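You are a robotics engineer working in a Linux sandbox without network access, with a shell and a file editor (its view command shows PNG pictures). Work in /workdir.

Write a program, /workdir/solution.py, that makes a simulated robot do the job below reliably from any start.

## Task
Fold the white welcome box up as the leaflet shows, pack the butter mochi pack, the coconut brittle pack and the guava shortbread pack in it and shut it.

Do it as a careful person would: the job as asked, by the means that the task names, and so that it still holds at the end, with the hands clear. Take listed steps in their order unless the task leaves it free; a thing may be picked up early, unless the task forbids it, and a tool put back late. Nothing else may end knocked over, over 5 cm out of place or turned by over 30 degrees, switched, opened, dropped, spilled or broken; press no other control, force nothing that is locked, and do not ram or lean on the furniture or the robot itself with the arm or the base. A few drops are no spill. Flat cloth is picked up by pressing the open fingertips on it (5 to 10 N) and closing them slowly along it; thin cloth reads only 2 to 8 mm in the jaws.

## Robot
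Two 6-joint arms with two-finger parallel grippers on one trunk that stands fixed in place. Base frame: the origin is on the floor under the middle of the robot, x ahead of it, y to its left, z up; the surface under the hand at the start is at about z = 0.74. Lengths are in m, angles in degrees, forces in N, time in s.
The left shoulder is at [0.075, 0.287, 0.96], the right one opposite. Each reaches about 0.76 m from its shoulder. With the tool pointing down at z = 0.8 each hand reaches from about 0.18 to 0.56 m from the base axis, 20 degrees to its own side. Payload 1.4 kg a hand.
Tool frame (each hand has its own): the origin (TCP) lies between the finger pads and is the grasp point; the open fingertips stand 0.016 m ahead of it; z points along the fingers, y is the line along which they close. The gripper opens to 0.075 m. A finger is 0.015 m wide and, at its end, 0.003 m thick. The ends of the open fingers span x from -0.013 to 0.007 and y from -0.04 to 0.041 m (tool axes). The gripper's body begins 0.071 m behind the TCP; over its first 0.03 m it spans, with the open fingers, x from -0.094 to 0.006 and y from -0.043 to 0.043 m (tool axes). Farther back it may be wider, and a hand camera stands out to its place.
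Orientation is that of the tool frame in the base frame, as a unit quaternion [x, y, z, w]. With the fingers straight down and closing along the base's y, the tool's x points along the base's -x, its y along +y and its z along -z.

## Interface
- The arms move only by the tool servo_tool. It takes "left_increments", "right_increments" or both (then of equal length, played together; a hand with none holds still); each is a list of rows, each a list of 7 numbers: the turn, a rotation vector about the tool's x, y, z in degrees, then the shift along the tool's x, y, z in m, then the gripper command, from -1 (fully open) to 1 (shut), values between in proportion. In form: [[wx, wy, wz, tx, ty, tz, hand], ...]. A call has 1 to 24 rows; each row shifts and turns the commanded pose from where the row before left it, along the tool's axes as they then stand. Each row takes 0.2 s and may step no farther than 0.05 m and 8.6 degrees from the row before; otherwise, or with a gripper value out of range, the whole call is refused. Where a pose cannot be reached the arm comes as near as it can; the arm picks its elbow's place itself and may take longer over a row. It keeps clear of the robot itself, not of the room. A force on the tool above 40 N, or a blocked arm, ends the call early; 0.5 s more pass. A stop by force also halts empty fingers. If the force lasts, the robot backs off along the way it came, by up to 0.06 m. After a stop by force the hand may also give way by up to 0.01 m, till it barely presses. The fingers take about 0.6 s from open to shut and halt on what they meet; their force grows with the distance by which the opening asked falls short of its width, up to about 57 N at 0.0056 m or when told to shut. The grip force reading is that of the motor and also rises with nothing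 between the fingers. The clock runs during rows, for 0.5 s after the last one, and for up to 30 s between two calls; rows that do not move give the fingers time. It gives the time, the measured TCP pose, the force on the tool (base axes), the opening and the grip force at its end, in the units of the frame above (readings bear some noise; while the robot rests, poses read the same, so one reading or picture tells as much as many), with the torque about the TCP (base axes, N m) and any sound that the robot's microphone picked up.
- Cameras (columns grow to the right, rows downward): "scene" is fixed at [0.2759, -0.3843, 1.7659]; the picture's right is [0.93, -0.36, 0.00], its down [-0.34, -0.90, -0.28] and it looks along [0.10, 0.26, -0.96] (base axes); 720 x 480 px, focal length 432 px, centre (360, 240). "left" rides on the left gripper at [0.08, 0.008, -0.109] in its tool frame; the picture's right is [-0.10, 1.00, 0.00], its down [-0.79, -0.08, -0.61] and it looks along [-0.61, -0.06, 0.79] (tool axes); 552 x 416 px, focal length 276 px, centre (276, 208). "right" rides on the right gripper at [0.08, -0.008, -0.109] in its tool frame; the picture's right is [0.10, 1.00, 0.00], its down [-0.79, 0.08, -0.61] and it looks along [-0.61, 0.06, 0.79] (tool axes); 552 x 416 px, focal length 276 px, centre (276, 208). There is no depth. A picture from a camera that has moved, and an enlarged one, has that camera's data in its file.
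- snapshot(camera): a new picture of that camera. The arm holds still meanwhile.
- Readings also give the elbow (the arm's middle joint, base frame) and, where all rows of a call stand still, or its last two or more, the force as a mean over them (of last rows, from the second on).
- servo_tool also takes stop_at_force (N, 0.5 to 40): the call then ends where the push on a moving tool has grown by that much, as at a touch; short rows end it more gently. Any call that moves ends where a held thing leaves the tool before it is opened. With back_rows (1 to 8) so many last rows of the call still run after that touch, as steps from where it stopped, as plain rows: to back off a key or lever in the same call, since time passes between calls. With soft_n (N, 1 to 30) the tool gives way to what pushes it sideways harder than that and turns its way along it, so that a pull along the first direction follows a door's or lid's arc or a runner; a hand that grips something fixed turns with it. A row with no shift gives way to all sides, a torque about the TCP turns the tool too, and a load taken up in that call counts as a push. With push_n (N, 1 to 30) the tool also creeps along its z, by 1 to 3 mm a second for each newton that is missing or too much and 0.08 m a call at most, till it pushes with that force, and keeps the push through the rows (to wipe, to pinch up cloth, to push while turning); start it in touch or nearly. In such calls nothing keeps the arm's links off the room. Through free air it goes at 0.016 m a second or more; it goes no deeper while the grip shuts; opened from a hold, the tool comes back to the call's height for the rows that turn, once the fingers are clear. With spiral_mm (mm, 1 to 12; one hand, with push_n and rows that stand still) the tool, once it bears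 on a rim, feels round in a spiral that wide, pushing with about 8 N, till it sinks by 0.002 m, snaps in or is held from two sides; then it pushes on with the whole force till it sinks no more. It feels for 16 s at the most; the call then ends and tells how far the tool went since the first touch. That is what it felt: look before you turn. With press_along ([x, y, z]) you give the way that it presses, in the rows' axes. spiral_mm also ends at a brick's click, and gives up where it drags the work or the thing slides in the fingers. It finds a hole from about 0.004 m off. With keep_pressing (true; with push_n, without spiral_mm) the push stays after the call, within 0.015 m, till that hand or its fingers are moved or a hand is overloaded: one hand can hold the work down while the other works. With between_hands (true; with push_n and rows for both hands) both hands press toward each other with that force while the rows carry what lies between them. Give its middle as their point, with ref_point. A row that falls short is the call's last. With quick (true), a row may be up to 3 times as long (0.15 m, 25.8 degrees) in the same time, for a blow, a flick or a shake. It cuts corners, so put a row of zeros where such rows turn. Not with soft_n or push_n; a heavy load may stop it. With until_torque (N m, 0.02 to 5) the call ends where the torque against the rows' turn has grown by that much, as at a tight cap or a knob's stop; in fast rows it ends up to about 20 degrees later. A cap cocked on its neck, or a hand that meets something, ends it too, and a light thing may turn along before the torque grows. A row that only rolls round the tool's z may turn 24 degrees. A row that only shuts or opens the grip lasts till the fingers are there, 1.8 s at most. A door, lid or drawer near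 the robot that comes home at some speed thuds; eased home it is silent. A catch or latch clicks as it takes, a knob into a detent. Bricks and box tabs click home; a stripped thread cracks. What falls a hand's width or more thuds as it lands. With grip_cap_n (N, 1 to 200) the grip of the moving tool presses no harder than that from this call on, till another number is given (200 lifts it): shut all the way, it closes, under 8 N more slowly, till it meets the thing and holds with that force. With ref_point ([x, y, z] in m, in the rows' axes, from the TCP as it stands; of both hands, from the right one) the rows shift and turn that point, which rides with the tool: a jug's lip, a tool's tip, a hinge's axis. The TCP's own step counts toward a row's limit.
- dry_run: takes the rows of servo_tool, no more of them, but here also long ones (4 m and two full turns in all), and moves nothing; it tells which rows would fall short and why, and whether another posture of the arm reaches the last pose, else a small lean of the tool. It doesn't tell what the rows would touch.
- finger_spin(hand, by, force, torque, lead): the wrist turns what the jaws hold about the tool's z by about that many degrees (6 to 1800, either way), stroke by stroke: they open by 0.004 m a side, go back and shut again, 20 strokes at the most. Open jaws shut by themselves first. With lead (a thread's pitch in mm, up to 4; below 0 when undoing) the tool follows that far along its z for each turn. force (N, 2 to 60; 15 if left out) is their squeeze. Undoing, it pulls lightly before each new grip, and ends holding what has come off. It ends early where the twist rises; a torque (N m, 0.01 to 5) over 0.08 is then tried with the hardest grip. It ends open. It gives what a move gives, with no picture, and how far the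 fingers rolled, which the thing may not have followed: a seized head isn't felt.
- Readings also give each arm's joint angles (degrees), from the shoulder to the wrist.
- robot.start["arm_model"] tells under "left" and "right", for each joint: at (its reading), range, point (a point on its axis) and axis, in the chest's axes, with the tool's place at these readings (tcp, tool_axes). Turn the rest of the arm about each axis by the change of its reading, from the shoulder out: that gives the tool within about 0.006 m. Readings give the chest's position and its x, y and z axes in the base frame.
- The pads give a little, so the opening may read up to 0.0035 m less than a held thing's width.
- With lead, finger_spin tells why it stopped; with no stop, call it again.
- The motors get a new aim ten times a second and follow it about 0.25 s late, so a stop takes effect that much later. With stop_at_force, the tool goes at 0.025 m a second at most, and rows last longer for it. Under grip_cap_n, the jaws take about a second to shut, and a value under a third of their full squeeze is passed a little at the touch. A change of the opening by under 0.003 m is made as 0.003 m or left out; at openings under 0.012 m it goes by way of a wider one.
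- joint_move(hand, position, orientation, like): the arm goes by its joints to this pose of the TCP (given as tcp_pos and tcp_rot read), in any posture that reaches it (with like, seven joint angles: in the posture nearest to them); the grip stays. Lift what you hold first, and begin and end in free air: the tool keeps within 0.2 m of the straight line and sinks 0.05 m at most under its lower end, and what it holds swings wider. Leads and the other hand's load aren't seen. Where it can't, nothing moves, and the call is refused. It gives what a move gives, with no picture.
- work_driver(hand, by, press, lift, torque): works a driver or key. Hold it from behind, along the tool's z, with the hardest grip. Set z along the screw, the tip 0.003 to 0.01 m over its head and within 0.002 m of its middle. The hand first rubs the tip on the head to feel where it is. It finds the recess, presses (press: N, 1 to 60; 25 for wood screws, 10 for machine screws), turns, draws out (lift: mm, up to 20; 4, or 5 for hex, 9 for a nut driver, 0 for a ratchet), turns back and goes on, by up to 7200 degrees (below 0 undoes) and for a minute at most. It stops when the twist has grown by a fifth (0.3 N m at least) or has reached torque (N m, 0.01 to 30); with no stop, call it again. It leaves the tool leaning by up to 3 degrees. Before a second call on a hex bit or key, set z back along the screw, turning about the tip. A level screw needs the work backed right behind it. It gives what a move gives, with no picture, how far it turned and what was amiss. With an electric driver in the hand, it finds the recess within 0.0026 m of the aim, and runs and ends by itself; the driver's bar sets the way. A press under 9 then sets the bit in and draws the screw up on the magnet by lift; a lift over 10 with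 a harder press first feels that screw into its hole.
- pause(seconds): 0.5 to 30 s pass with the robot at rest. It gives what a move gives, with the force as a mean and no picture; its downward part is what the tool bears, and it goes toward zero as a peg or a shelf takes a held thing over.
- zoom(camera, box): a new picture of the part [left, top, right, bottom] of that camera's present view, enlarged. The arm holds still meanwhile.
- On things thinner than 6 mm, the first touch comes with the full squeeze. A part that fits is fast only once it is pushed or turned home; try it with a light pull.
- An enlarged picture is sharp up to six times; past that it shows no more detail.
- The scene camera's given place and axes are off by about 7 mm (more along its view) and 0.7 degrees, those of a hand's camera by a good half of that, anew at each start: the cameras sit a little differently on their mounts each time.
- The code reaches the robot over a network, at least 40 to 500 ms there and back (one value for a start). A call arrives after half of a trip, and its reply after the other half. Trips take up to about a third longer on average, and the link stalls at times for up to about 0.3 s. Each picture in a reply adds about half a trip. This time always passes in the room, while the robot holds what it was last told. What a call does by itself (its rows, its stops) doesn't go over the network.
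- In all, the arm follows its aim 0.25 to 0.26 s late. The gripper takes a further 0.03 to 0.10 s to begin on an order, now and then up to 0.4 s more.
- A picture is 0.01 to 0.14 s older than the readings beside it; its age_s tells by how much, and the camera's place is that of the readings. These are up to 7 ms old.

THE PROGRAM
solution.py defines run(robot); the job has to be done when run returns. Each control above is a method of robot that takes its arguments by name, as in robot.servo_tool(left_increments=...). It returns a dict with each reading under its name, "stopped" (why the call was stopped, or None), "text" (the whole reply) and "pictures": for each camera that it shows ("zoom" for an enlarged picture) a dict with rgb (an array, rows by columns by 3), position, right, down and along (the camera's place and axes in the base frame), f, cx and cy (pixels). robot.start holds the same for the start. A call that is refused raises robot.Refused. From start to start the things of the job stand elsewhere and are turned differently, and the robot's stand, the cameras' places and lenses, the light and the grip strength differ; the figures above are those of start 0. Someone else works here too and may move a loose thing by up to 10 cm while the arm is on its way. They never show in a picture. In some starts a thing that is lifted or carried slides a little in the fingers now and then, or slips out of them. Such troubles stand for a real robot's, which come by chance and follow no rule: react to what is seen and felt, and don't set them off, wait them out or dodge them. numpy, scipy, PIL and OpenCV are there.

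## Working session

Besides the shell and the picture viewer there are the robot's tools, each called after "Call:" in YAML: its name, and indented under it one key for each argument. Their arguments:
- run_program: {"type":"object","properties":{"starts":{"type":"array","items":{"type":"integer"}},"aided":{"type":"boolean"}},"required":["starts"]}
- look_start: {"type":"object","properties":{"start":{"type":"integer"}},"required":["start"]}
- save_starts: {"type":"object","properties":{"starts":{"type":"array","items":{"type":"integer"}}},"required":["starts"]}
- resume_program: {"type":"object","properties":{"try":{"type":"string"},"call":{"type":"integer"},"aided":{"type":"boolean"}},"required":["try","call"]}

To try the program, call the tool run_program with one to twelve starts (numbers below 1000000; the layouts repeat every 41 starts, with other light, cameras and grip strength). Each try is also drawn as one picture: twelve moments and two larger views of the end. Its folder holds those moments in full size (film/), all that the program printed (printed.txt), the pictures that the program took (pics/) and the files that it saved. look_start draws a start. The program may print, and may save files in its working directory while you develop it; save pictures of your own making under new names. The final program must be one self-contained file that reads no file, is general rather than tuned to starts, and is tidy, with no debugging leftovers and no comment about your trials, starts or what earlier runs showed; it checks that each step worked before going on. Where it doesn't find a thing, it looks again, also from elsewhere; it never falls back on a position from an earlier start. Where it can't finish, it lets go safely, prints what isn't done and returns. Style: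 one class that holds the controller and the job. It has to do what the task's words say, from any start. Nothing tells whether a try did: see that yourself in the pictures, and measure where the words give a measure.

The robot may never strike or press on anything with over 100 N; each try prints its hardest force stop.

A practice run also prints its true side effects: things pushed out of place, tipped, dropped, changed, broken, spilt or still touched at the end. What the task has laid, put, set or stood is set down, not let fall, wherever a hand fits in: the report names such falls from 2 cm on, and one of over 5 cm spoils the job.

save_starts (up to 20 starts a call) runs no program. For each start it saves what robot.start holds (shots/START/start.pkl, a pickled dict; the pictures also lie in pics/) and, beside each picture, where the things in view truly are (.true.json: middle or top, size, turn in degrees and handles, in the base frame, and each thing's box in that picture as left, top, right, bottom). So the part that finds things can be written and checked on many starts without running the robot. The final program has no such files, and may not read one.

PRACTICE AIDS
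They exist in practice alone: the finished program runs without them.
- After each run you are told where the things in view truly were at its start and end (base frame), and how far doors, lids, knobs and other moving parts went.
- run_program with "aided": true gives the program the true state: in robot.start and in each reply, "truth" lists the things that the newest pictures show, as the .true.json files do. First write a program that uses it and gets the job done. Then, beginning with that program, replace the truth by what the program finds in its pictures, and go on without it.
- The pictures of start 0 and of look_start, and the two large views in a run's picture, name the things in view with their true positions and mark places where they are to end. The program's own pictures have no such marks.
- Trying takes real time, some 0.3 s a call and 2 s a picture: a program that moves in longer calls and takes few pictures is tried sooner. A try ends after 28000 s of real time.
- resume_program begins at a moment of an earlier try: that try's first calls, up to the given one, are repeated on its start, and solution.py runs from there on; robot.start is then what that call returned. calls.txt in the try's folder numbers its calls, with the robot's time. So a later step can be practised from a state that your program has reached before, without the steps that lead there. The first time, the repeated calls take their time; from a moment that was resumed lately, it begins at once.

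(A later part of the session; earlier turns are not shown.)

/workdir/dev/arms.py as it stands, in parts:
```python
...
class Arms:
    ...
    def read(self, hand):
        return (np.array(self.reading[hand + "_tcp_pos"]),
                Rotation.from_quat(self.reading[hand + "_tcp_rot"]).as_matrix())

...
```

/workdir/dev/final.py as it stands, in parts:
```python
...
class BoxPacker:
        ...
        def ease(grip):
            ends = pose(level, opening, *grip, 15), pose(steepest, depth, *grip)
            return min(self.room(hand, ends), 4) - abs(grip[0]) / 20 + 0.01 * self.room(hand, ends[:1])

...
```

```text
truly, at the end (base frame, m): white welcome box middle [0.45, -0.075, 0.741], turned 179.0 degrees; butter mochi pack middle [0.45, -0.028, 0.754], turned 89.0 degrees; coconut brittle pack middle [0.45, -0.073, 0.752], turned -90.0 degrees; guava shortbread pack middle [0.45, -0.124, 0.753], turned -90.0 degrees; white welcome box right back ear middle [0.389, -0.162, 0.766], turned to 89.5 degrees (shut 90.0, open 0.0); white welcome box back wall middle [0.448, -0.167, 0.766], turned to 87.5 degrees (shut 90.0, open 0.0); red syrup bottle middle [0.56, -0.615, 0.803], turned -94.0 degrees; white welcome box left back ear middle [0.508, -0.164, 0.765], turned to 89.4 degrees (shut 90.0, open 0.0); white welcome box right lid wing middle [0.37, -0.077, 0.769], turned to 96.0 degrees (shut 90.0, open 0.0); white welcome box right side middle [0.364, -0.073, 0.766], turned to 89.8 degrees (shut 90.0, open 0.0); white welcome box lid middle [0.45, -0.082, 0.787], turned to 93.9 degrees (shut 90.0, open 0.0); blue syrup bottle middle [0.56, -0.697, 0.803], turned -87.0 degrees
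truly, parts that move: white welcome box right side turns from 90 (shut) to 0 (open) degrees: 0 at the start, 0 to 160.7 on the way, 89.8 at the end; white welcome box right front ear turns from 90 (shut) to 0 (open) degrees: -0 at the start, -78 to 154.1 on the way, 89.6 at the end; white welcome box front wall turns from 90 (shut) to 0 (open) degrees: -0 at the start, -0.2 to 90.7 on the way, 89.4 at the end; white welcome box wall top turns from 90 (shut) to 0 (open) degrees: -0 at the start, -0.1 to 97.7 on the way, 92.6 at the end; white welcome box right back ear turns from 90 (shut) to 0 (open) degrees: 0 at the start, -78 to 158.2 on the way, 89.5 at the end; white welcome box inner wall turns from 90 (shut) to 0 (open) degrees: 0 at the start, -0.1 to 109.4 on the way, 86.6 at the end; white welcome box back wall turns from 90 (shut) to 0 (open) degrees: -0 at the start, -0.4 to 90.6 on the way, 87.5 at the end; white welcome box left side turns from 90 (shut) to 0 (open) degrees: 0 at the start, 0 to 161.6 on the way, 90.3 at the end
get_bearings@43 fold_sides@362 square_sides@468 fold_ears@577 reach_under@604 roll_front@679 pack@806 fold_flap@927 fold_wings@1336 shut@1428
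 [1428] t2186 [0.45, -0.075] 179.0  bw=88 fw=89 iw=87 lbe=89 lfe=90 llw=98 ls=90 l=94 lf=86 rbe=90 rfe=90 rlw=96 rs=90 wt=93

start 20: the program ran to its end; ended at 2607 s after 1715 calls; force stops 0; side effects: none; picture: runs/117_start20/film.png
truly, at the start (base frame, m): white welcome box middle [0.484, -0.152, 0.741], turned 175.0 degrees; butter mochi pack middle [0.387, 0.193, 0.751], turned -122.0 degrees; white welcome box inside top [0.484, -0.154, 0.743], turned 175.0 degrees; coconut brittle pack middle [0.597, 0.21, 0.749], turned -13.0 degrees; guava shortbread pack middle [0.512, 0.181, 0.75], turned -169.0 degrees; white welcome box right side middle [0.374, -0.142, 0.741], turned to 0.0 degrees (shut 90.0, open 0.0); white welcome box right front ear middle [0.385, -0.025, 0.741], turned to -0.0 degrees (shut 90.0, open 0.0); white welcome box right back ear middle [0.363, -0.256, 0.741], turned to 0.0 degrees (shut 90.0, open 0.0); white welcome box inner wall middle [0.5, 0.017, 0.741], turned to 0.0 degrees (shut 90.0, open 0.0); white welcome box front wall middle [0.495, -0.037, 0.741], turned to -0.0 degrees (shut 90.0, open 0.0); white welcome box back wall middle [0.473, -0.267, 0.741], turned to -0.0 degrees (shut 90.0, open 0.0); white welcome box wall top middle [0.498, -0.01, 0.741], turned to -0.0 degrees (shut 90.0, open 0.0); white welcome box right lid wing middle [0.362, -0.371, 0.741], turned to 0.0 degrees (shut 90.0, open 0.0); white welcome box left side middle [0.594, -0.163, 0.741], turned to 0.0 degrees (shut 90.0, open 0.0); white welcome box lid middle [0.463, -0.377, 0.741], turned to 0.0 degrees (shut 90.0, open 0.0); white welcome box left front ear middle [0.605, -0.046, 0.741], turned to -0.0 degrees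 (shut 90.0, open 0.0)
truly, at the end (base frame, m): white welcome box middle [0.427, -0.07, 0.741], turned -179.0 degrees; butter mochi pack middle [0.427, -0.027, 0.754], turned -88.0 degrees; white welcome box inside top [0.427, -0.072, 0.743], turned -179.0 degrees; coconut brittle pack middle [0.427, -0.072, 0.752], turned 91.0 degrees; guava shortbread pack middle [0.429, -0.123, 0.753], turned -89.0 degrees; white welcome box right back ear middle [0.368, -0.159, 0.766], turned to 89.5 degrees (shut 90.0, open 0.0); white welcome box back wall middle [0.428, -0.162, 0.766], turned to 89.0 degrees (shut 90.0, open 0.0); red syrup bottle middle [0.56, -0.565, 0.803], turned -94.0 degrees; white welcome box left back ear middle [0.487, -0.158, 0.765], turned to 89.5 degrees (shut 90.0, open 0.0); white welcome box right lid wing middle [0.347, -0.074, 0.768], turned to 96.2 degrees (shut 90.0, open 0.0); white welcome box right side middle [0.34, -0.071, 0.766], turned to 89.5 degrees (shut 90.0, open 0.0); white welcome box lid middle [0.427, -0.076, 0.786], turned to 93.2 degrees (shut 90.0, open 0.0); blue syrup bottle middle [0.56, -0.647, 0.803], turned -87.0 degrees
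truly, parts that move: white welcome box right side turns from 90 (shut) to 0 (open) degrees: 0 at the start, 0 to 160.6 on the way, 89.5 at the end; white welcome box right front ear turns from 90 (shut) to 0 (open) degrees: -0 at the start, -77.9 to 154.6 on the way, 89.6 at the end; white welcome box right back ear turns from 90 (shut) to 0 (open) degrees: 0 at the start, -77.8 to 159.1 on the way, 89.5 at the end; white welcome box inner wall turns from 90 (shut) to 0 (open) degrees: 0 at the start, -0.1 to 109.8 on the way, 86.7 at the end; white welcome box front wall turns from 90 (shut) to 0 (open) degrees: -0 at the start, -0.1 to 90.6 on the way, 89.4 at the end; white welcome box back wall turns from 90 (shut) to 0 (open) degrees: -0 at the start, -0.6 to 90.5 on the way, 89 at the end; white welcome box wall top turns from 90 (shut) to 0 (open) degrees: -0 at the start, -0.1 to 97.9 on the way, 92.5 at the end; white welcome box right lid wing turns from 90 (shut) to 0 (open) degrees: 0 at the start, 0 to 168.2 on the way, 96.2 at the end
get_bearings@41 fold_sides@614 square_sides@721 fold_ears@831 reach_under@858 roll_front@935 pack@1082 fold_flap@1236 fold_wings@1605 shut@1715
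 [1715] t2607 [0.427, -0.07] -179.0  bw=89 fw=89 iw=87 lbe=90 lfe=90 llw=96 ls=90 l=93 lf=87 rbe=90 rfe=90 rlw=96 rs=90 wt=92

start 58: the program ran to its end; ended at 2531 s after 1467 calls; force stops 1, the hardest at 44 N; side effects: none; picture: runs/117_start58/film.png
truly, at the start (base frame, m): white welcome box middle [0.413, -0.199, 0.741], turned -176.0 degrees; butter mochi pack middle [0.333, 0.186, 0.751], turned -90.0 degrees; white welcome box inside top [0.413, -0.201, 0.743], turned -176.0 degrees; coconut brittle pack middle [0.354, 0.084, 0.749], turned -101.0 degrees; guava shortbread pack middle [0.502, 0.138, 0.75], turned -32.0 degrees; white welcome box right side middle [0.302, -0.206, 0.741], turned to 0.0 degrees (shut 90.0, open 0.0); white welcome box back wall middle [0.42, -0.315, 0.741], turned to -0.0 degrees (shut 90.0, open 0.0); white welcome box front wall middle [0.406, -0.083, 0.741], turned to -0.0 degrees (shut 90.0, open 0.0); white welcome box left side middle [0.523, -0.192, 0.741], turned to 0.0 degrees (shut 90.0, open 0.0); white welcome box right back ear middle [0.31, -0.321, 0.741], turned to 0.0 degrees (shut 90.0, open 0.0); white welcome box right front ear middle [0.295, -0.089, 0.741], turned to -0.0 degrees (shut 90.0, open 0.0); white welcome box wall top middle [0.404, -0.056, 0.741], turned to -0.0 degrees (shut 90.0, open 0.0); white welcome box inner wall middle [0.402, -0.029, 0.741], turned to 0.0 degrees (shut 90.0, open 0.0); white welcome box left back ear middle [0.53, -0.307, 0.741], turned to 0.0 degrees (shut 90.0, open 0.0); white welcome box left front ear middle [0.516, -0.075, 0.741], turned to -0.0 degrees (shut 90.0, open 0.0); white welcome box lid middle [0.427, -0.425,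 0.741], turned to 0.0 degrees (shut 90.0, open 0.0)
truly, at the end (base frame, m): white welcome box middle [0.443, -0.086, 0.741], turned 178.0 degrees; butter mochi pack middle [0.441, -0.04, 0.754], turned -92.0 degrees; white welcome box inside top [0.443, -0.087, 0.743], turned 178.0 degrees; coconut brittle pack middle [0.439, -0.085, 0.752], turned -92.0 degrees; guava shortbread pack middle [0.438, -0.135, 0.753], turned -91.0 degrees; white welcome box right back ear middle [0.38, -0.172, 0.766], turned to 89.4 degrees (shut 90.0, open 0.0); white welcome box back wall middle [0.439, -0.178, 0.766], turned to 87.4 degrees (shut 90.0, open 0.0); red syrup bottle middle [0.51, -0.615, 0.803], turned -94.0 degrees; white welcome box right lid wing middle [0.363, -0.087, 0.772], turned to 96.6 degrees (shut 90.0, open 0.0); white welcome box left back ear middle [0.499, -0.176, 0.765], turned to 89.4 degrees (shut 90.0, open 0.0); white welcome box right side middle [0.356, -0.083, 0.766], turned to 89.4 degrees (shut 90.0, open 0.0); blue syrup bottle middle [0.51, -0.697, 0.803], turned -87.0 degrees; white welcome box lid middle [0.442, -0.093, 0.79], turned to 92.1 degrees (shut 90.0, open 0.0)
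truly, parts that move: white welcome box right side turns from 90 (shut) to 0 (open) degrees: 0 at the start, 0 to 160.4 on the way, 89.4 at the end; white welcome box back wall turns from 90 (shut) to 0 (open) degrees: -0 at the start, -0.5 to 90.6 on the way, 87.4 at the end; white welcome box front wall turns from 90 (shut) to 0 (open) degrees: -0 at the start, -0 to 91.1 on the way, 89.4 at the end; white welcome box left side turns from 90 (shut) to 0 (open) degrees: 0 at the start, 0 to 160.7 on the way, 90.4 at the end; white welcome box right back ear turns from 90 (shut) to 0 (open) degrees: 0 at the start, -77.2 to 158 on the way, 89.4 at the end; white welcome box right front ear turns from 90 (shut) to 0 (open) degrees: -0 at the start, -77.3 to 152.8 on the way, 89.6 at the end; white welcome box wall top turns from 90 (shut) to 0 (open) degrees: -0 at the start, -0 to 97.8 on the way, 92 at the end; white welcome box inner wall turns from 90 (shut) to 0 (open) degrees: 0 at the start, -0.1 to 112 on the way, 87.1 at the end
get_bearings@41 fold_sides@441 square_sides@549 fold_ears@658 reach_under@685 roll_front@761 pack@892 fold_flap@1014 fold_wings@1374 shut@1467
 [1467] t2530 [0.443, -0.086] 178.0  bw=87 fw=89 iw=87 lbe=89 lfe=90 llw=98 ls=90 l=92 lf=87 rbe=89 rfe=90 rlw=97 rs=89 wt=92

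start 3: the program ran to its end; ended at 2509 s after 1640 calls; force stops 3, the hardest at 49 N; side effects: none; picture: runs/117_start3/film.png
truly, at the start (base frame, m): white welcome box middle [0.464, -0.207, 0.741], turned 154.0 degrees; butter mochi pack middle [0.381, 0.003, 0.751], turned 142.0 degrees; white welcome box inside top [0.463, -0.209, 0.743], turned 154.0 degrees; coconut brittle pack middle [0.549, 0.1, 0.749], turned -106.0 degrees; guava shortbread pack middle [0.527, 0.026, 0.75], turned 94.0 degrees; white welcome box right side middle [0.364, -0.159, 0.741], turned to 0.0 degrees (shut 90.0, open 0.0); white welcome box right front ear middle [0.416, -0.053, 0.741], turned to -0.0 degrees (shut 90.0, open 0.0); white welcome box right back ear middle [0.314, -0.263, 0.741], turned to 0.0 degrees (shut 90.0, open 0.0); white welcome box back wall middle [0.413, -0.312, 0.741], turned to 0.0 degrees (shut 90.0, open 0.0); white welcome box right lid wing middle [0.273, -0.37, 0.741], turned to 0.0 degrees (shut 90.0, open 0.0); white welcome box inner wall middle [0.538, -0.054, 0.741], turned to -0.0 degrees (shut 90.0, open 0.0); white welcome box wall top middle [0.526, -0.078, 0.741], turned to -0.0 degrees (shut 90.0, open 0.0); white welcome box front wall middle [0.514, -0.103, 0.741], turned to -0.0 degrees (shut 90.0, open 0.0); white welcome box lid middle [0.365, -0.411, 0.741], turned to 0.0 degrees (shut 90.0, open 0.0); white welcome box left side middle [0.563, -0.256, 0.741], turned to 0.0 degrees (shut 90.0, open 0.0); white welcome box left back ear middle [0.513, -0.359, 0.741], turned to 0.0 degrees (shut 90.0, open 0.0)
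truly, at the end (base frame, m): white welcome box middle [0.434, -0.133, 0.741], turned -180.0 degrees; butter mochi pack middle [0.434, -0.09, 0.754], turned 90.0 degrees; white welcome box inside top [0.434, -0.135, 0.743], turned -180.0 degrees; coconut brittle pack middle [0.432, -0.137, 0.752], turned -90.0 degrees; guava shortbread pack middle [0.434, -0.185, 0.753], turned 90.0 degrees; white welcome box right back ear middle [0.374, -0.222, 0.766], turned to 89.4 degrees (shut 90.0, open 0.0); white welcome box back wall middle [0.434, -0.226, 0.766], turned to 87.5 degrees (shut 90.0, open 0.0); white welcome box right lid wing middle [0.354, -0.138, 0.767], turned to 96.3 degrees (shut 90.0, open 0.0); white welcome box right side middle [0.347, -0.133, 0.766], turned to 89.6 degrees (shut 90.0, open 0.0); white welcome box left back ear middle [0.493, -0.221, 0.765], turned to 89.4 degrees (shut 90.0, open 0.0); white welcome box lid middle [0.434, -0.14, 0.786], turned to 94.6 degrees (shut 90.0, open 0.0); white welcome box left lid wing middle [0.515, -0.138, 0.767], turned to 92.9 degrees (shut 90.0, open 0.0); white welcome box left side middle [0.52, -0.133, 0.766], turned to 90.1 degrees (shut 90.0, open 0.0); white welcome box right front ear middle [0.376, -0.045, 0.766], turned to 89.6 degrees (shut 90.0, open 0.0)
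truly, parts that move: white welcome box right side turns from 90 (shut) to 0 (open) degrees: 0 at the start, 0 to 159.5 on the way, 89.6 at the end; white welcome box right front ear turns from 90 (shut) to 0 (open) degrees: -0 at the start, -74.4 to 152.9 on the way, 89.6 at the end; white welcome box right back ear turns from 90 (shut) to 0 (open) degrees: 0 at the start, -74.3 to 156.9 on the way, 89.4 at the end; white welcome box back wall turns from 90 (shut) to 0 (open) degrees: 0 at the start, -3.3 to 90.5 on the way, 87.5 at the end; white welcome box right lid wing turns from 90 (shut) to 0 (open) degrees: 0 at the start, 0 to 169.1 on the way, 96.3 at the end; white welcome box inner wall turns from 90 (shut) to 0 (open) degrees: -0 at the start, -0 to 109.6 on the way, 86.3 at the end; white welcome box wall top turns from 90 (shut) to 0 (open) degrees: -0 at the start, -0 to 97.2 on the way, 92.8 at the end; white welcome box front wall turns from 90 (shut) to 0 (open) degrees: -0 at the start, -0 to 91.3 on the way, 89.4 at the end
get_bearings@39 fold_sides@573 square_sides@680 fold_ears@787 reach_under@814 roll_front@890 pack@1054 fold_flap@1174 fold_wings@1503 shut@1640
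 [1640] t2509 [0.434, -0.133] -180.0  bw=88 fw=89 iw=86 lbe=89 lfe=90 llw=93 ls=90 l=95 lf=85 rbe=89 rfe=90 rlw=96 rs=90 wt=93

start 9: the program ran to its end; ended at 2097 s after 1456 calls; force stops 1, the hardest at 40 N; side effects: none; picture: runs/117_start9/film.png
truly, at the start (base frame, m): white welcome box middle [0.467, -0.248, 0.741], turned 146.0 degrees; butter mochi pack middle [0.394, 0.123, 0.751], turned -70.0 degrees; white welcome box inside top [0.466, -0.249, 0.743], turned 146.0 degrees; coconut brittle pack middle [0.563, 0.129, 0.749], turned -93.0 degrees; guava shortbread pack middle [0.549, 0.024, 0.75], turned -109.0 degrees; white welcome box right side middle [0.375, -0.186, 0.741], turned to 0.0 degrees (shut 90.0, open 0.0); white welcome box right back ear middle [0.311, -0.283, 0.741], turned to 0.0 degrees (shut 90.0, open 0.0); white welcome box right front ear middle [0.44, -0.089, 0.741], turned to -0.0 degrees (shut 90.0, open 0.0); white welcome box back wall middle [0.403, -0.344, 0.741], turned to -0.0 degrees (shut 90.0, open 0.0); white welcome box front wall middle [0.531, -0.151, 0.741], turned to -0.0 degrees (shut 90.0, open 0.0); white welcome box right lid wing middle [0.256, -0.383, 0.741], turned to 0.0 degrees (shut 90.0, open 0.0); white welcome box wall top middle [0.546, -0.128, 0.741], turned to -0.0 degrees (shut 90.0, open 0.0); white welcome box inner wall middle [0.561, -0.106, 0.741], turned to 0.0 degrees (shut 90.0, open 0.0); white welcome box lid middle [0.342, -0.436, 0.741], turned to 0.0 degrees (shut 90.0, open 0.0); white welcome box left side middle [0.559, -0.309, 0.741], turned to 0.0 degrees (shut 90.0, open 0.0); white welcome box left back ear middle [0.495, -0.405, 0.741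], turned to 0.0 degrees (shut 90.0, open 0.0)
truly, at the end (base frame, m): white welcome box middle [0.428, -0.126, 0.741], turned 178.0 degrees; butter mochi pack middle [0.427, -0.081, 0.754], turned -92.0 degrees; white welcome box inside top [0.428, -0.127, 0.743], turned 178.0 degrees; coconut brittle pack middle [0.424, -0.126, 0.752], turned -92.0 degrees; guava shortbread pack middle [0.424, -0.176, 0.753], turned -91.0 degrees; white welcome box right back ear middle [0.366, -0.213, 0.766], turned to 89.4 degrees (shut 90.0, open 0.0); white welcome box back wall middle [0.425, -0.218, 0.766], turned to 87.5 degrees (shut 90.0, open 0.0); white welcome box right lid wing middle [0.348, -0.128, 0.769], turned to 96.2 degrees (shut 90.0, open 0.0); white welcome box right side middle [0.341, -0.123, 0.766], turned to 89.5 degrees (shut 90.0, open 0.0); white welcome box left back ear middle [0.485, -0.216, 0.765], turned to 89.4 degrees (shut 90.0, open 0.0); white welcome box lid middle [0.428, -0.133, 0.788], turned to 93.5 degrees (shut 90.0, open 0.0); red syrup bottle middle [0.56, -0.665, 0.803], turned -94.0 degrees; white welcome box left lid wing middle [0.507, -0.132, 0.769], turned to 97.5 degrees (shut 90.0, open 0.0); white welcome box left side middle [0.514, -0.128, 0.766], turned to 90.3 degrees (shut 90.0, open 0.0)
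truly, parts that move: white welcome box right side turns from 90 (shut) to 0 (open) degrees: 0 at the start, 0 to 160.9 on the way, 89.5 at the end; white welcome box right back ear turns from 90 (shut) to 0 (open) degrees: 0 at the start, -78.5 to 159.2 on the way, 89.4 at the end; white welcome box right front ear turns from 90 (shut) to 0 (open) degrees: -0 at the start, -78.6 to 154.3 on the way, 89.6 at the end; white welcome box back wall turns from 90 (shut) to 0 (open) degrees: -0 at the start, -0.3 to 90.5 on the way, 87.5 at the end; white welcome box front wall turns from 90 (shut) to 0 (open) degrees: -0 at the start, -0.3 to 90.8 on the way, 89.4 at the end; white welcome box right lid wing turns from 90 (shut) to 0 (open) degrees: 0 at the start, 0 to 168.4 on the way, 96.2 at the end; white welcome box wall top turns from 90 (shut) to 0 (open) degrees: -0 at the start, -0.1 to 98.3 on the way, 92.5 at the end; white welcome box inner wall turns from 90 (shut) to 0 (open) degrees: 0 at the start, 0 to 110 on the way, 86.7 at the end
get_bearings@39 fold_sides@465 square_sides@572 fold_ears@680 reach_under@707 roll_front@780 pack@926 fold_flap@1045 fold_wings@1347 shut@1456
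 [1456] t2097 [0.428, -0.126] 178.0  bw=88 fw=89 iw=87 lbe=89 lfe=90 llw=98 ls=90 l=94 lf=86 rbe=89 rfe=90 rlw=96 rs=90 wt=92

start 13: the program ran to its end; ended at 2140 s after 1480 calls; force stops 1, the hardest at 40 N; side effects: none; picture: runs/117_start13/film.png
truly, at the start (base frame, m): white welcome box middle [0.414, -0.212, 0.741], turned -153.0 degrees; butter mochi pack middle [0.355, 0.068, 0.751], turned 175.0 degrees; white welcome box inside top [0.415, -0.214, 0.743], turned -153.0 degrees; coconut brittle pack middle [0.461, 0.145, 0.749], turned -113.0 degrees; guava shortbread pack middle [0.495, 0.027, 0.75], turned -92.0 degrees; white welcome box right front ear middle [0.262, -0.158, 0.741], turned to -0.0 degrees (shut 90.0, open 0.0); white welcome box right side middle [0.316, -0.263, 0.741], turned to 0.0 degrees (shut 90.0, open 0.0); white welcome box front wall middle [0.361, -0.109, 0.741], turned to -0.0 degrees (shut 90.0, open 0.0); white welcome box wall top middle [0.349, -0.085, 0.741], turned to -0.0 degrees (shut 90.0, open 0.0); white welcome box inner wall middle [0.336, -0.061, 0.741], turned to 0.0 degrees (shut 90.0, open 0.0); white welcome box left front ear middle [0.459, -0.057, 0.741], turned to -0.0 degrees (shut 90.0, open 0.0); white welcome box right back ear middle [0.368, -0.365, 0.741], turned to 0.0 degrees (shut 90.0, open 0.0); white welcome box left side middle [0.513, -0.162, 0.741], turned to 0.0 degrees (shut 90.0, open 0.0); white welcome box back wall middle [0.467, -0.315, 0.741], turned to -0.0 degrees (shut 90.0, open 0.0); white welcome box left back ear middle [0.565, -0.265, 0.741], turned to 0.0 degrees (shut 90.0, open 0.0); white welcome box right lid wing middle [0.429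, -0.463, 0.741], turned to 0.0 degrees (shut 90.0, open 0.0)
truly, at the end (base frame, m): white welcome box middle [0.449, -0.091, 0.741], turned 178.0 degrees; butter mochi pack middle [0.446, -0.044, 0.754], turned 88.0 degrees; white welcome box inside top [0.449, -0.093, 0.743], turned 178.0 degrees; coconut brittle pack middle [0.447, -0.09, 0.752], turned -93.0 degrees; guava shortbread pack middle [0.444, -0.14, 0.753], turned -92.0 degrees; white welcome box right back ear middle [0.387, -0.178, 0.765], turned to 89.5 degrees (shut 90.0, open 0.0); white welcome box back wall middle [0.446, -0.184, 0.766], turned to 87.4 degrees (shut 90.0, open 0.0); white welcome box right lid wing middle [0.367, -0.093, 0.77], turned to 92.1 degrees (shut 90.0, open 0.0); white welcome box left back ear middle [0.505, -0.182, 0.765], turned to 89.4 degrees (shut 90.0, open 0.0); white welcome box right side middle [0.363, -0.089, 0.766], turned to 90.4 degrees (shut 90.0, open 0.0); white welcome box lid middle [0.449, -0.099, 0.789], turned to 93.2 degrees (shut 90.0, open 0.0); red syrup bottle middle [0.56, -0.665, 0.803], turned -94.0 degrees
truly, parts that move: white welcome box right front ear turns from 90 (shut) to 0 (open) degrees: -0 at the start, -76.6 to 157.4 on the way, 89.6 at the end; white welcome box right side turns from 90 (shut) to 0 (open) degrees: 0 at the start, 0 to 160.2 on the way, 90.4 at the end; white welcome box front wall turns from 90 (shut) to 0 (open) degrees: -0 at the start, -0.3 to 91.2 on the way, 89.4 at the end; white welcome box wall top turns from 90 (shut) to 0 (open) degrees: -0 at the start, -0.1 to 98.3 on the way, 92.2 at the end; white welcome box inner wall turns from 90 (shut) to 0 (open) degrees: 0 at the start, -0.1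 to 112.1 on the way, 87 at the end; white welcome box left front ear turns from 90 (shut) to 0 (open) degrees: -0 at the start, -78.9 to 157.4 on the way, 89.6 at the end; white welcome box right back ear turns from 90 (shut) to 0 (open) degrees: 0 at the start, -76.6 to 157.6 on the way, 89.5 at the end; white welcome box left side turns from 90 (shut) to 0 (open) degrees: 0 at the start, 0 to 161 on the way, 90.3 at the end
get_bearings@45 fold_sides@488 square_sides@594 fold_ears@703 reach_under@732 roll_front@806 pack@929 fold_flap@1086 fold_wings@1388 shut@1480
 [1480] t2140 [0.449, -0.091] 178.0  bw=87 fw=89 iw=87 lbe=89 lfe=90 llw=96 ls=90 l=93 lf=86 rbe=90 rfe=90 rlw=92 rs=90 wt=92

start 40: the program ran to its end; ended at 2001 s after 1389 calls; force stops 0; side effects: none; picture: runs/117_start40/film.png
truly, at the start (base frame, m): white welcome box middle [0.496, -0.086, 0.741], turned -165.0 degrees; butter mochi pack middle [0.45, 0.185, 0.751], turned -106.0 degrees; white welcome box inside top [0.496, -0.088, 0.743], turned -165.0 degrees; coconut brittle pack middle [0.607, 0.229, 0.749], turned -84.0 degrees; guava shortbread pack middle [0.621, 0.159, 0.75], turned -93.0 degrees; white welcome box right side middle [0.389, -0.115, 0.741], turned to 0.0 degrees (shut 90.0, open 0.0); white welcome box right front ear middle [0.359, -0.001, 0.741], turned to -0.0 degrees (shut 90.0, open 0.0); white welcome box right back ear middle [0.419, -0.226, 0.741], turned to 0.0 degrees (shut 90.0, open 0.0); white welcome box front wall middle [0.466, 0.026, 0.741], turned to -0.0 degrees (shut 90.0, open 0.0); white welcome box wall top middle [0.459, 0.052, 0.741], turned to -0.0 degrees (shut 90.0, open 0.0); white welcome box back wall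 middle [0.525, -0.198, 0.741], turned to -0.0 degrees (shut 90.0, open 0.0); white welcome box inner wall middle [0.452, 0.078, 0.741], turned to 0.0 degrees (shut 90.0, open 0.0); white welcome box right lid wing middle [0.457, -0.334, 0.741], turned to 0.0 degrees (shut 90.0, open 0.0); white welcome box left side middle [0.603, -0.058, 0.741], turned to 0.0 degrees (shut 90.0, open 0.0); white welcome box left front ear middle [0.572, 0.056, 0.741], turned to -0.0 degrees (shut 90.0, open 0.0); white welcome box lid middle [0.554, -0.305, 0.741], turned to 0.0 degrees (shut 90.0, open 0.0)
truly, at the end (base frame, m): white welcome box middle [0.438, -0.036, 0.741], turned -179.0 degrees; butter mochi pack middle [0.436, 0.009, 0.754], turned -93.0 degrees; white welcome box inside top [0.438, -0.038, 0.743], turned -179.0 degrees; coconut brittle pack middle [0.438, -0.041, 0.752], turned -88.0 degrees; guava shortbread pack middle [0.437, -0.091, 0.753], turned -88.0 degrees; white welcome box right back ear middle [0.38, -0.126, 0.766], turned to 89.5 degrees (shut 90.0, open 0.0); white welcome box back wall middle [0.44, -0.129, 0.766], turned to 87.4 degrees (shut 90.0, open 0.0); red syrup bottle middle [0.61, -0.565, 0.803], turned -94.0 degrees; white welcome box left back ear middle [0.499, -0.123, 0.765], turned to 89.4 degrees (shut 90.0, open 0.0); white welcome box right lid wing middle [0.356, -0.042, 0.77], turned to 90.7 degrees (shut 90.0, open 0.0); white welcome box right side middle [0.351, -0.038, 0.766], turned to 89.5 degrees (shut 90.0, open 0.0); white welcome box right front ear middle [0.378, 0.051, 0.766], turned to 89.6 degrees (shut 90.0, open 0.0)
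truly, parts that move: white welcome box right side turns from 90 (shut) to 0 (open) degrees: 0 at the start, 0 to 159.3 on the way, 89.5 at the end; white welcome box right front ear turns from 90 (shut) to 0 (open) degrees: -0 at the start, -73.4 to 157.2 on the way, 89.6 at the end; white welcome box right back ear turns from 90 (shut) to 0 (open) degrees: 0 at the start, -73.4 to 156.4 on the way, 89.5 at the end; white welcome box front wall turns from 90 (shut) to 0 (open) degrees: -0 at the start, -0 to 90.7 on the way, 89.4 at the end; white welcome box wall top turns from 90 (shut) to 0 (open) degrees: -0 at the start, -0 to 97.6 on the way, 93.1 at the end; white welcome box back wall turns from 90 (shut) to 0 (open) degrees: -0 at the start, -0.2 to 90.5 on the way, 87.4 at the end; white welcome box inner wall turns from 90 (shut) to 0 (open) degrees: 0 at the start, 0 to 109.7 on the way, 86 at the end; white welcome box right lid wing turns from 90 (shut) to 0 (open) degrees: 0 at the start, 0 to 163.5 on the way, 90.7 at the end
get_bearings@41 fold_sides@411 square_sides@515 fold_ears@623 reach_under@650 roll_front@723 pack@838 fold_flap@960 fold_wings@1282 shut@1389
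 [1389] t2001 [0.438, -0.036] -179.0  bw=87 fw=89 iw=86 lbe=89 lfe=90 llw=96 ls=90 l=93 lf=86 rbe=90 rfe=90 rlw=91 rs=90 wt=93
```

```bash
cd /workdir; cat solution.py | head -5; diff dev/box.py dev/box_v10.py && diff dev/arms.py dev/arms_v10.py && echo same; ls runs | tail -13; cat > dev/t_seq.py <<'E'
import re,sys,glob
for d in sorted(glob.glob('/workdir/runs/%s_start*'%sys.argv[1])):
    t=open(d+'/log.txt').read(); out={}
    for m in re.finditer(r'(right side|left side|lid flap|left lid wing|right lid wing) \((-?\d+), (-?\d+)\) ease(.*?) M \w+=(-?\d+)',t,flags=re.S):
        n=''.join(w[0] for w in m[1].split()); st=re.findall(r'limit at (\d+)',m[4])
        out.setdefault(n,[]).append(m[5]+('!'+max(st) if st else ''))
    print(d.split('start')[1].rjust(3),' | '.join(n+' '+','.join(v) for n,v in out.items()),'| stops',','.join(re.findall(r'limit at (\d+)',t)))
E
python dev/t_seq.py 117
```

```text
import sys; sys.path.insert(0,'/workdir/dev')
from box import *; from runner import *
class J(Dev,Box):
    def steps(s): return [s.get_bearings,s.fold_sides,s.square_sides,s.fold_ears,s.reach_under,s.roll_front,s.pack,s.fold_flap,s.fold_wings,s.shut]
def run(robot):
same
116_start36
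117_start13
117_start20
117_start22
117_start25
117_start3
117_start35
117_start36
117_start39
117_start40
117_start58
117_start73
117_start9
 13 rs 14,35,51,83 | ls 4,5,8!40,18,34,51,84 | lf 22,38,51,70 | llw 20,39,51,96 | rlw 18,36,51,92 | stops 40
 20 rs 15,27,37,42,44,46,46,79 | ls 4,19,29,46,52,84 | lf 21,40,51,69 | llw 6,22,42,52,97 | rlw 18,35,51,90,99 | stops 
 22 rs 16,28!47,41!46,52,83 | ls 16,33,68 | lf 22,53,68 | llw 24,38,52,42!54,55,96 | rlw 18,38,51,68!48,95 | stops 47,45,46,46,43,40,46,54,40,48
 25 rs 14,35,52,72!40 | ls 12,29,51,85 | lf 21,51,69 | llw 6,25,35,52,88!46,98 | rlw 6,24,61,91,99 | stops 40,46,44
  3 rs 18,37,42,46,47,47,48,48,73 | ls 4,18,35,51,84 | lf 24,46,71 | llw 20,38,52,94 | rlw 23,38,51,87,99 | stops 40,46,49
 35 rs 11,27,41,50,80 | ls 16,27,44,52,85 | lf 25,67 | llw 8,24,43,53,96 | rlw 20,35,51,74,94 | stops 
 36 rs 17,31,64 | ls 16,34,71 | lf 21,42,65 | llw 25,43,52,94 | rlw 18,38,50,41!43,52,84,98 | stops 46,43,40
 39 rs 15,34,51,84 | ls 3,9,20,23!40,38,52,74!44 | lf 23,66 | llw 7,16,34,52,86!56,99 | rlw 18,37,50,94 | stops 40,44,56,56
 40 rs 14,24,33,50,72 | ls 6,20,38,51,76 | lf 21,38,68 | llw 8,31,52,87,96 | rlw 8,25,53,94 | stops 
 58 rs 14,31,40,52,82 | ls 4,15,31,51,84 | lf 21,56,70 | llw 21,41,52,91!44,99 | rlw 21,45,52,87,99 | stops 44
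 73 rs 14,34,51,82 | ls 4,17,27,41,51,84 | lf 21,54,71 | llw 8,30,75,97 | rlw 19,39,51,88,98 | stops 
  9 rs 16,37,51,82 | ls 10,20,34,51,51!40,84 | lf 22,47,70 | llw 7,14,32,83,98 | rlw 22,54,97 | stops 40
```

```bash
cd /workdir/dev && python build.py && python t_lint.py final.py; wc -l final.py; grep -n "note\|trace\|# dev\|print(" final.py | head -30
```

```text
1681 lines; long: []
unused globals {'run', 'hull_lines'}
unused methods {'__init__', 'work'}
unknown attrs set()
unused attrs set()
unused in search {'score'}
1680 final.py
1359:    def footprint(self, name):
1365:        x, y = self.footprint(name).T
1371:        behind = max([-75] + [self.footprint(other)[:, 1].max() for other in others])
1440:        return CARD * (np.abs(self.footprint(name).mean(0)).max() < 80)
1673:                print("Not done: %s (%s)." % (", ".join(list(stages)[done:]), trouble))
1676:        print("The box is folded, packed and shut.")
```

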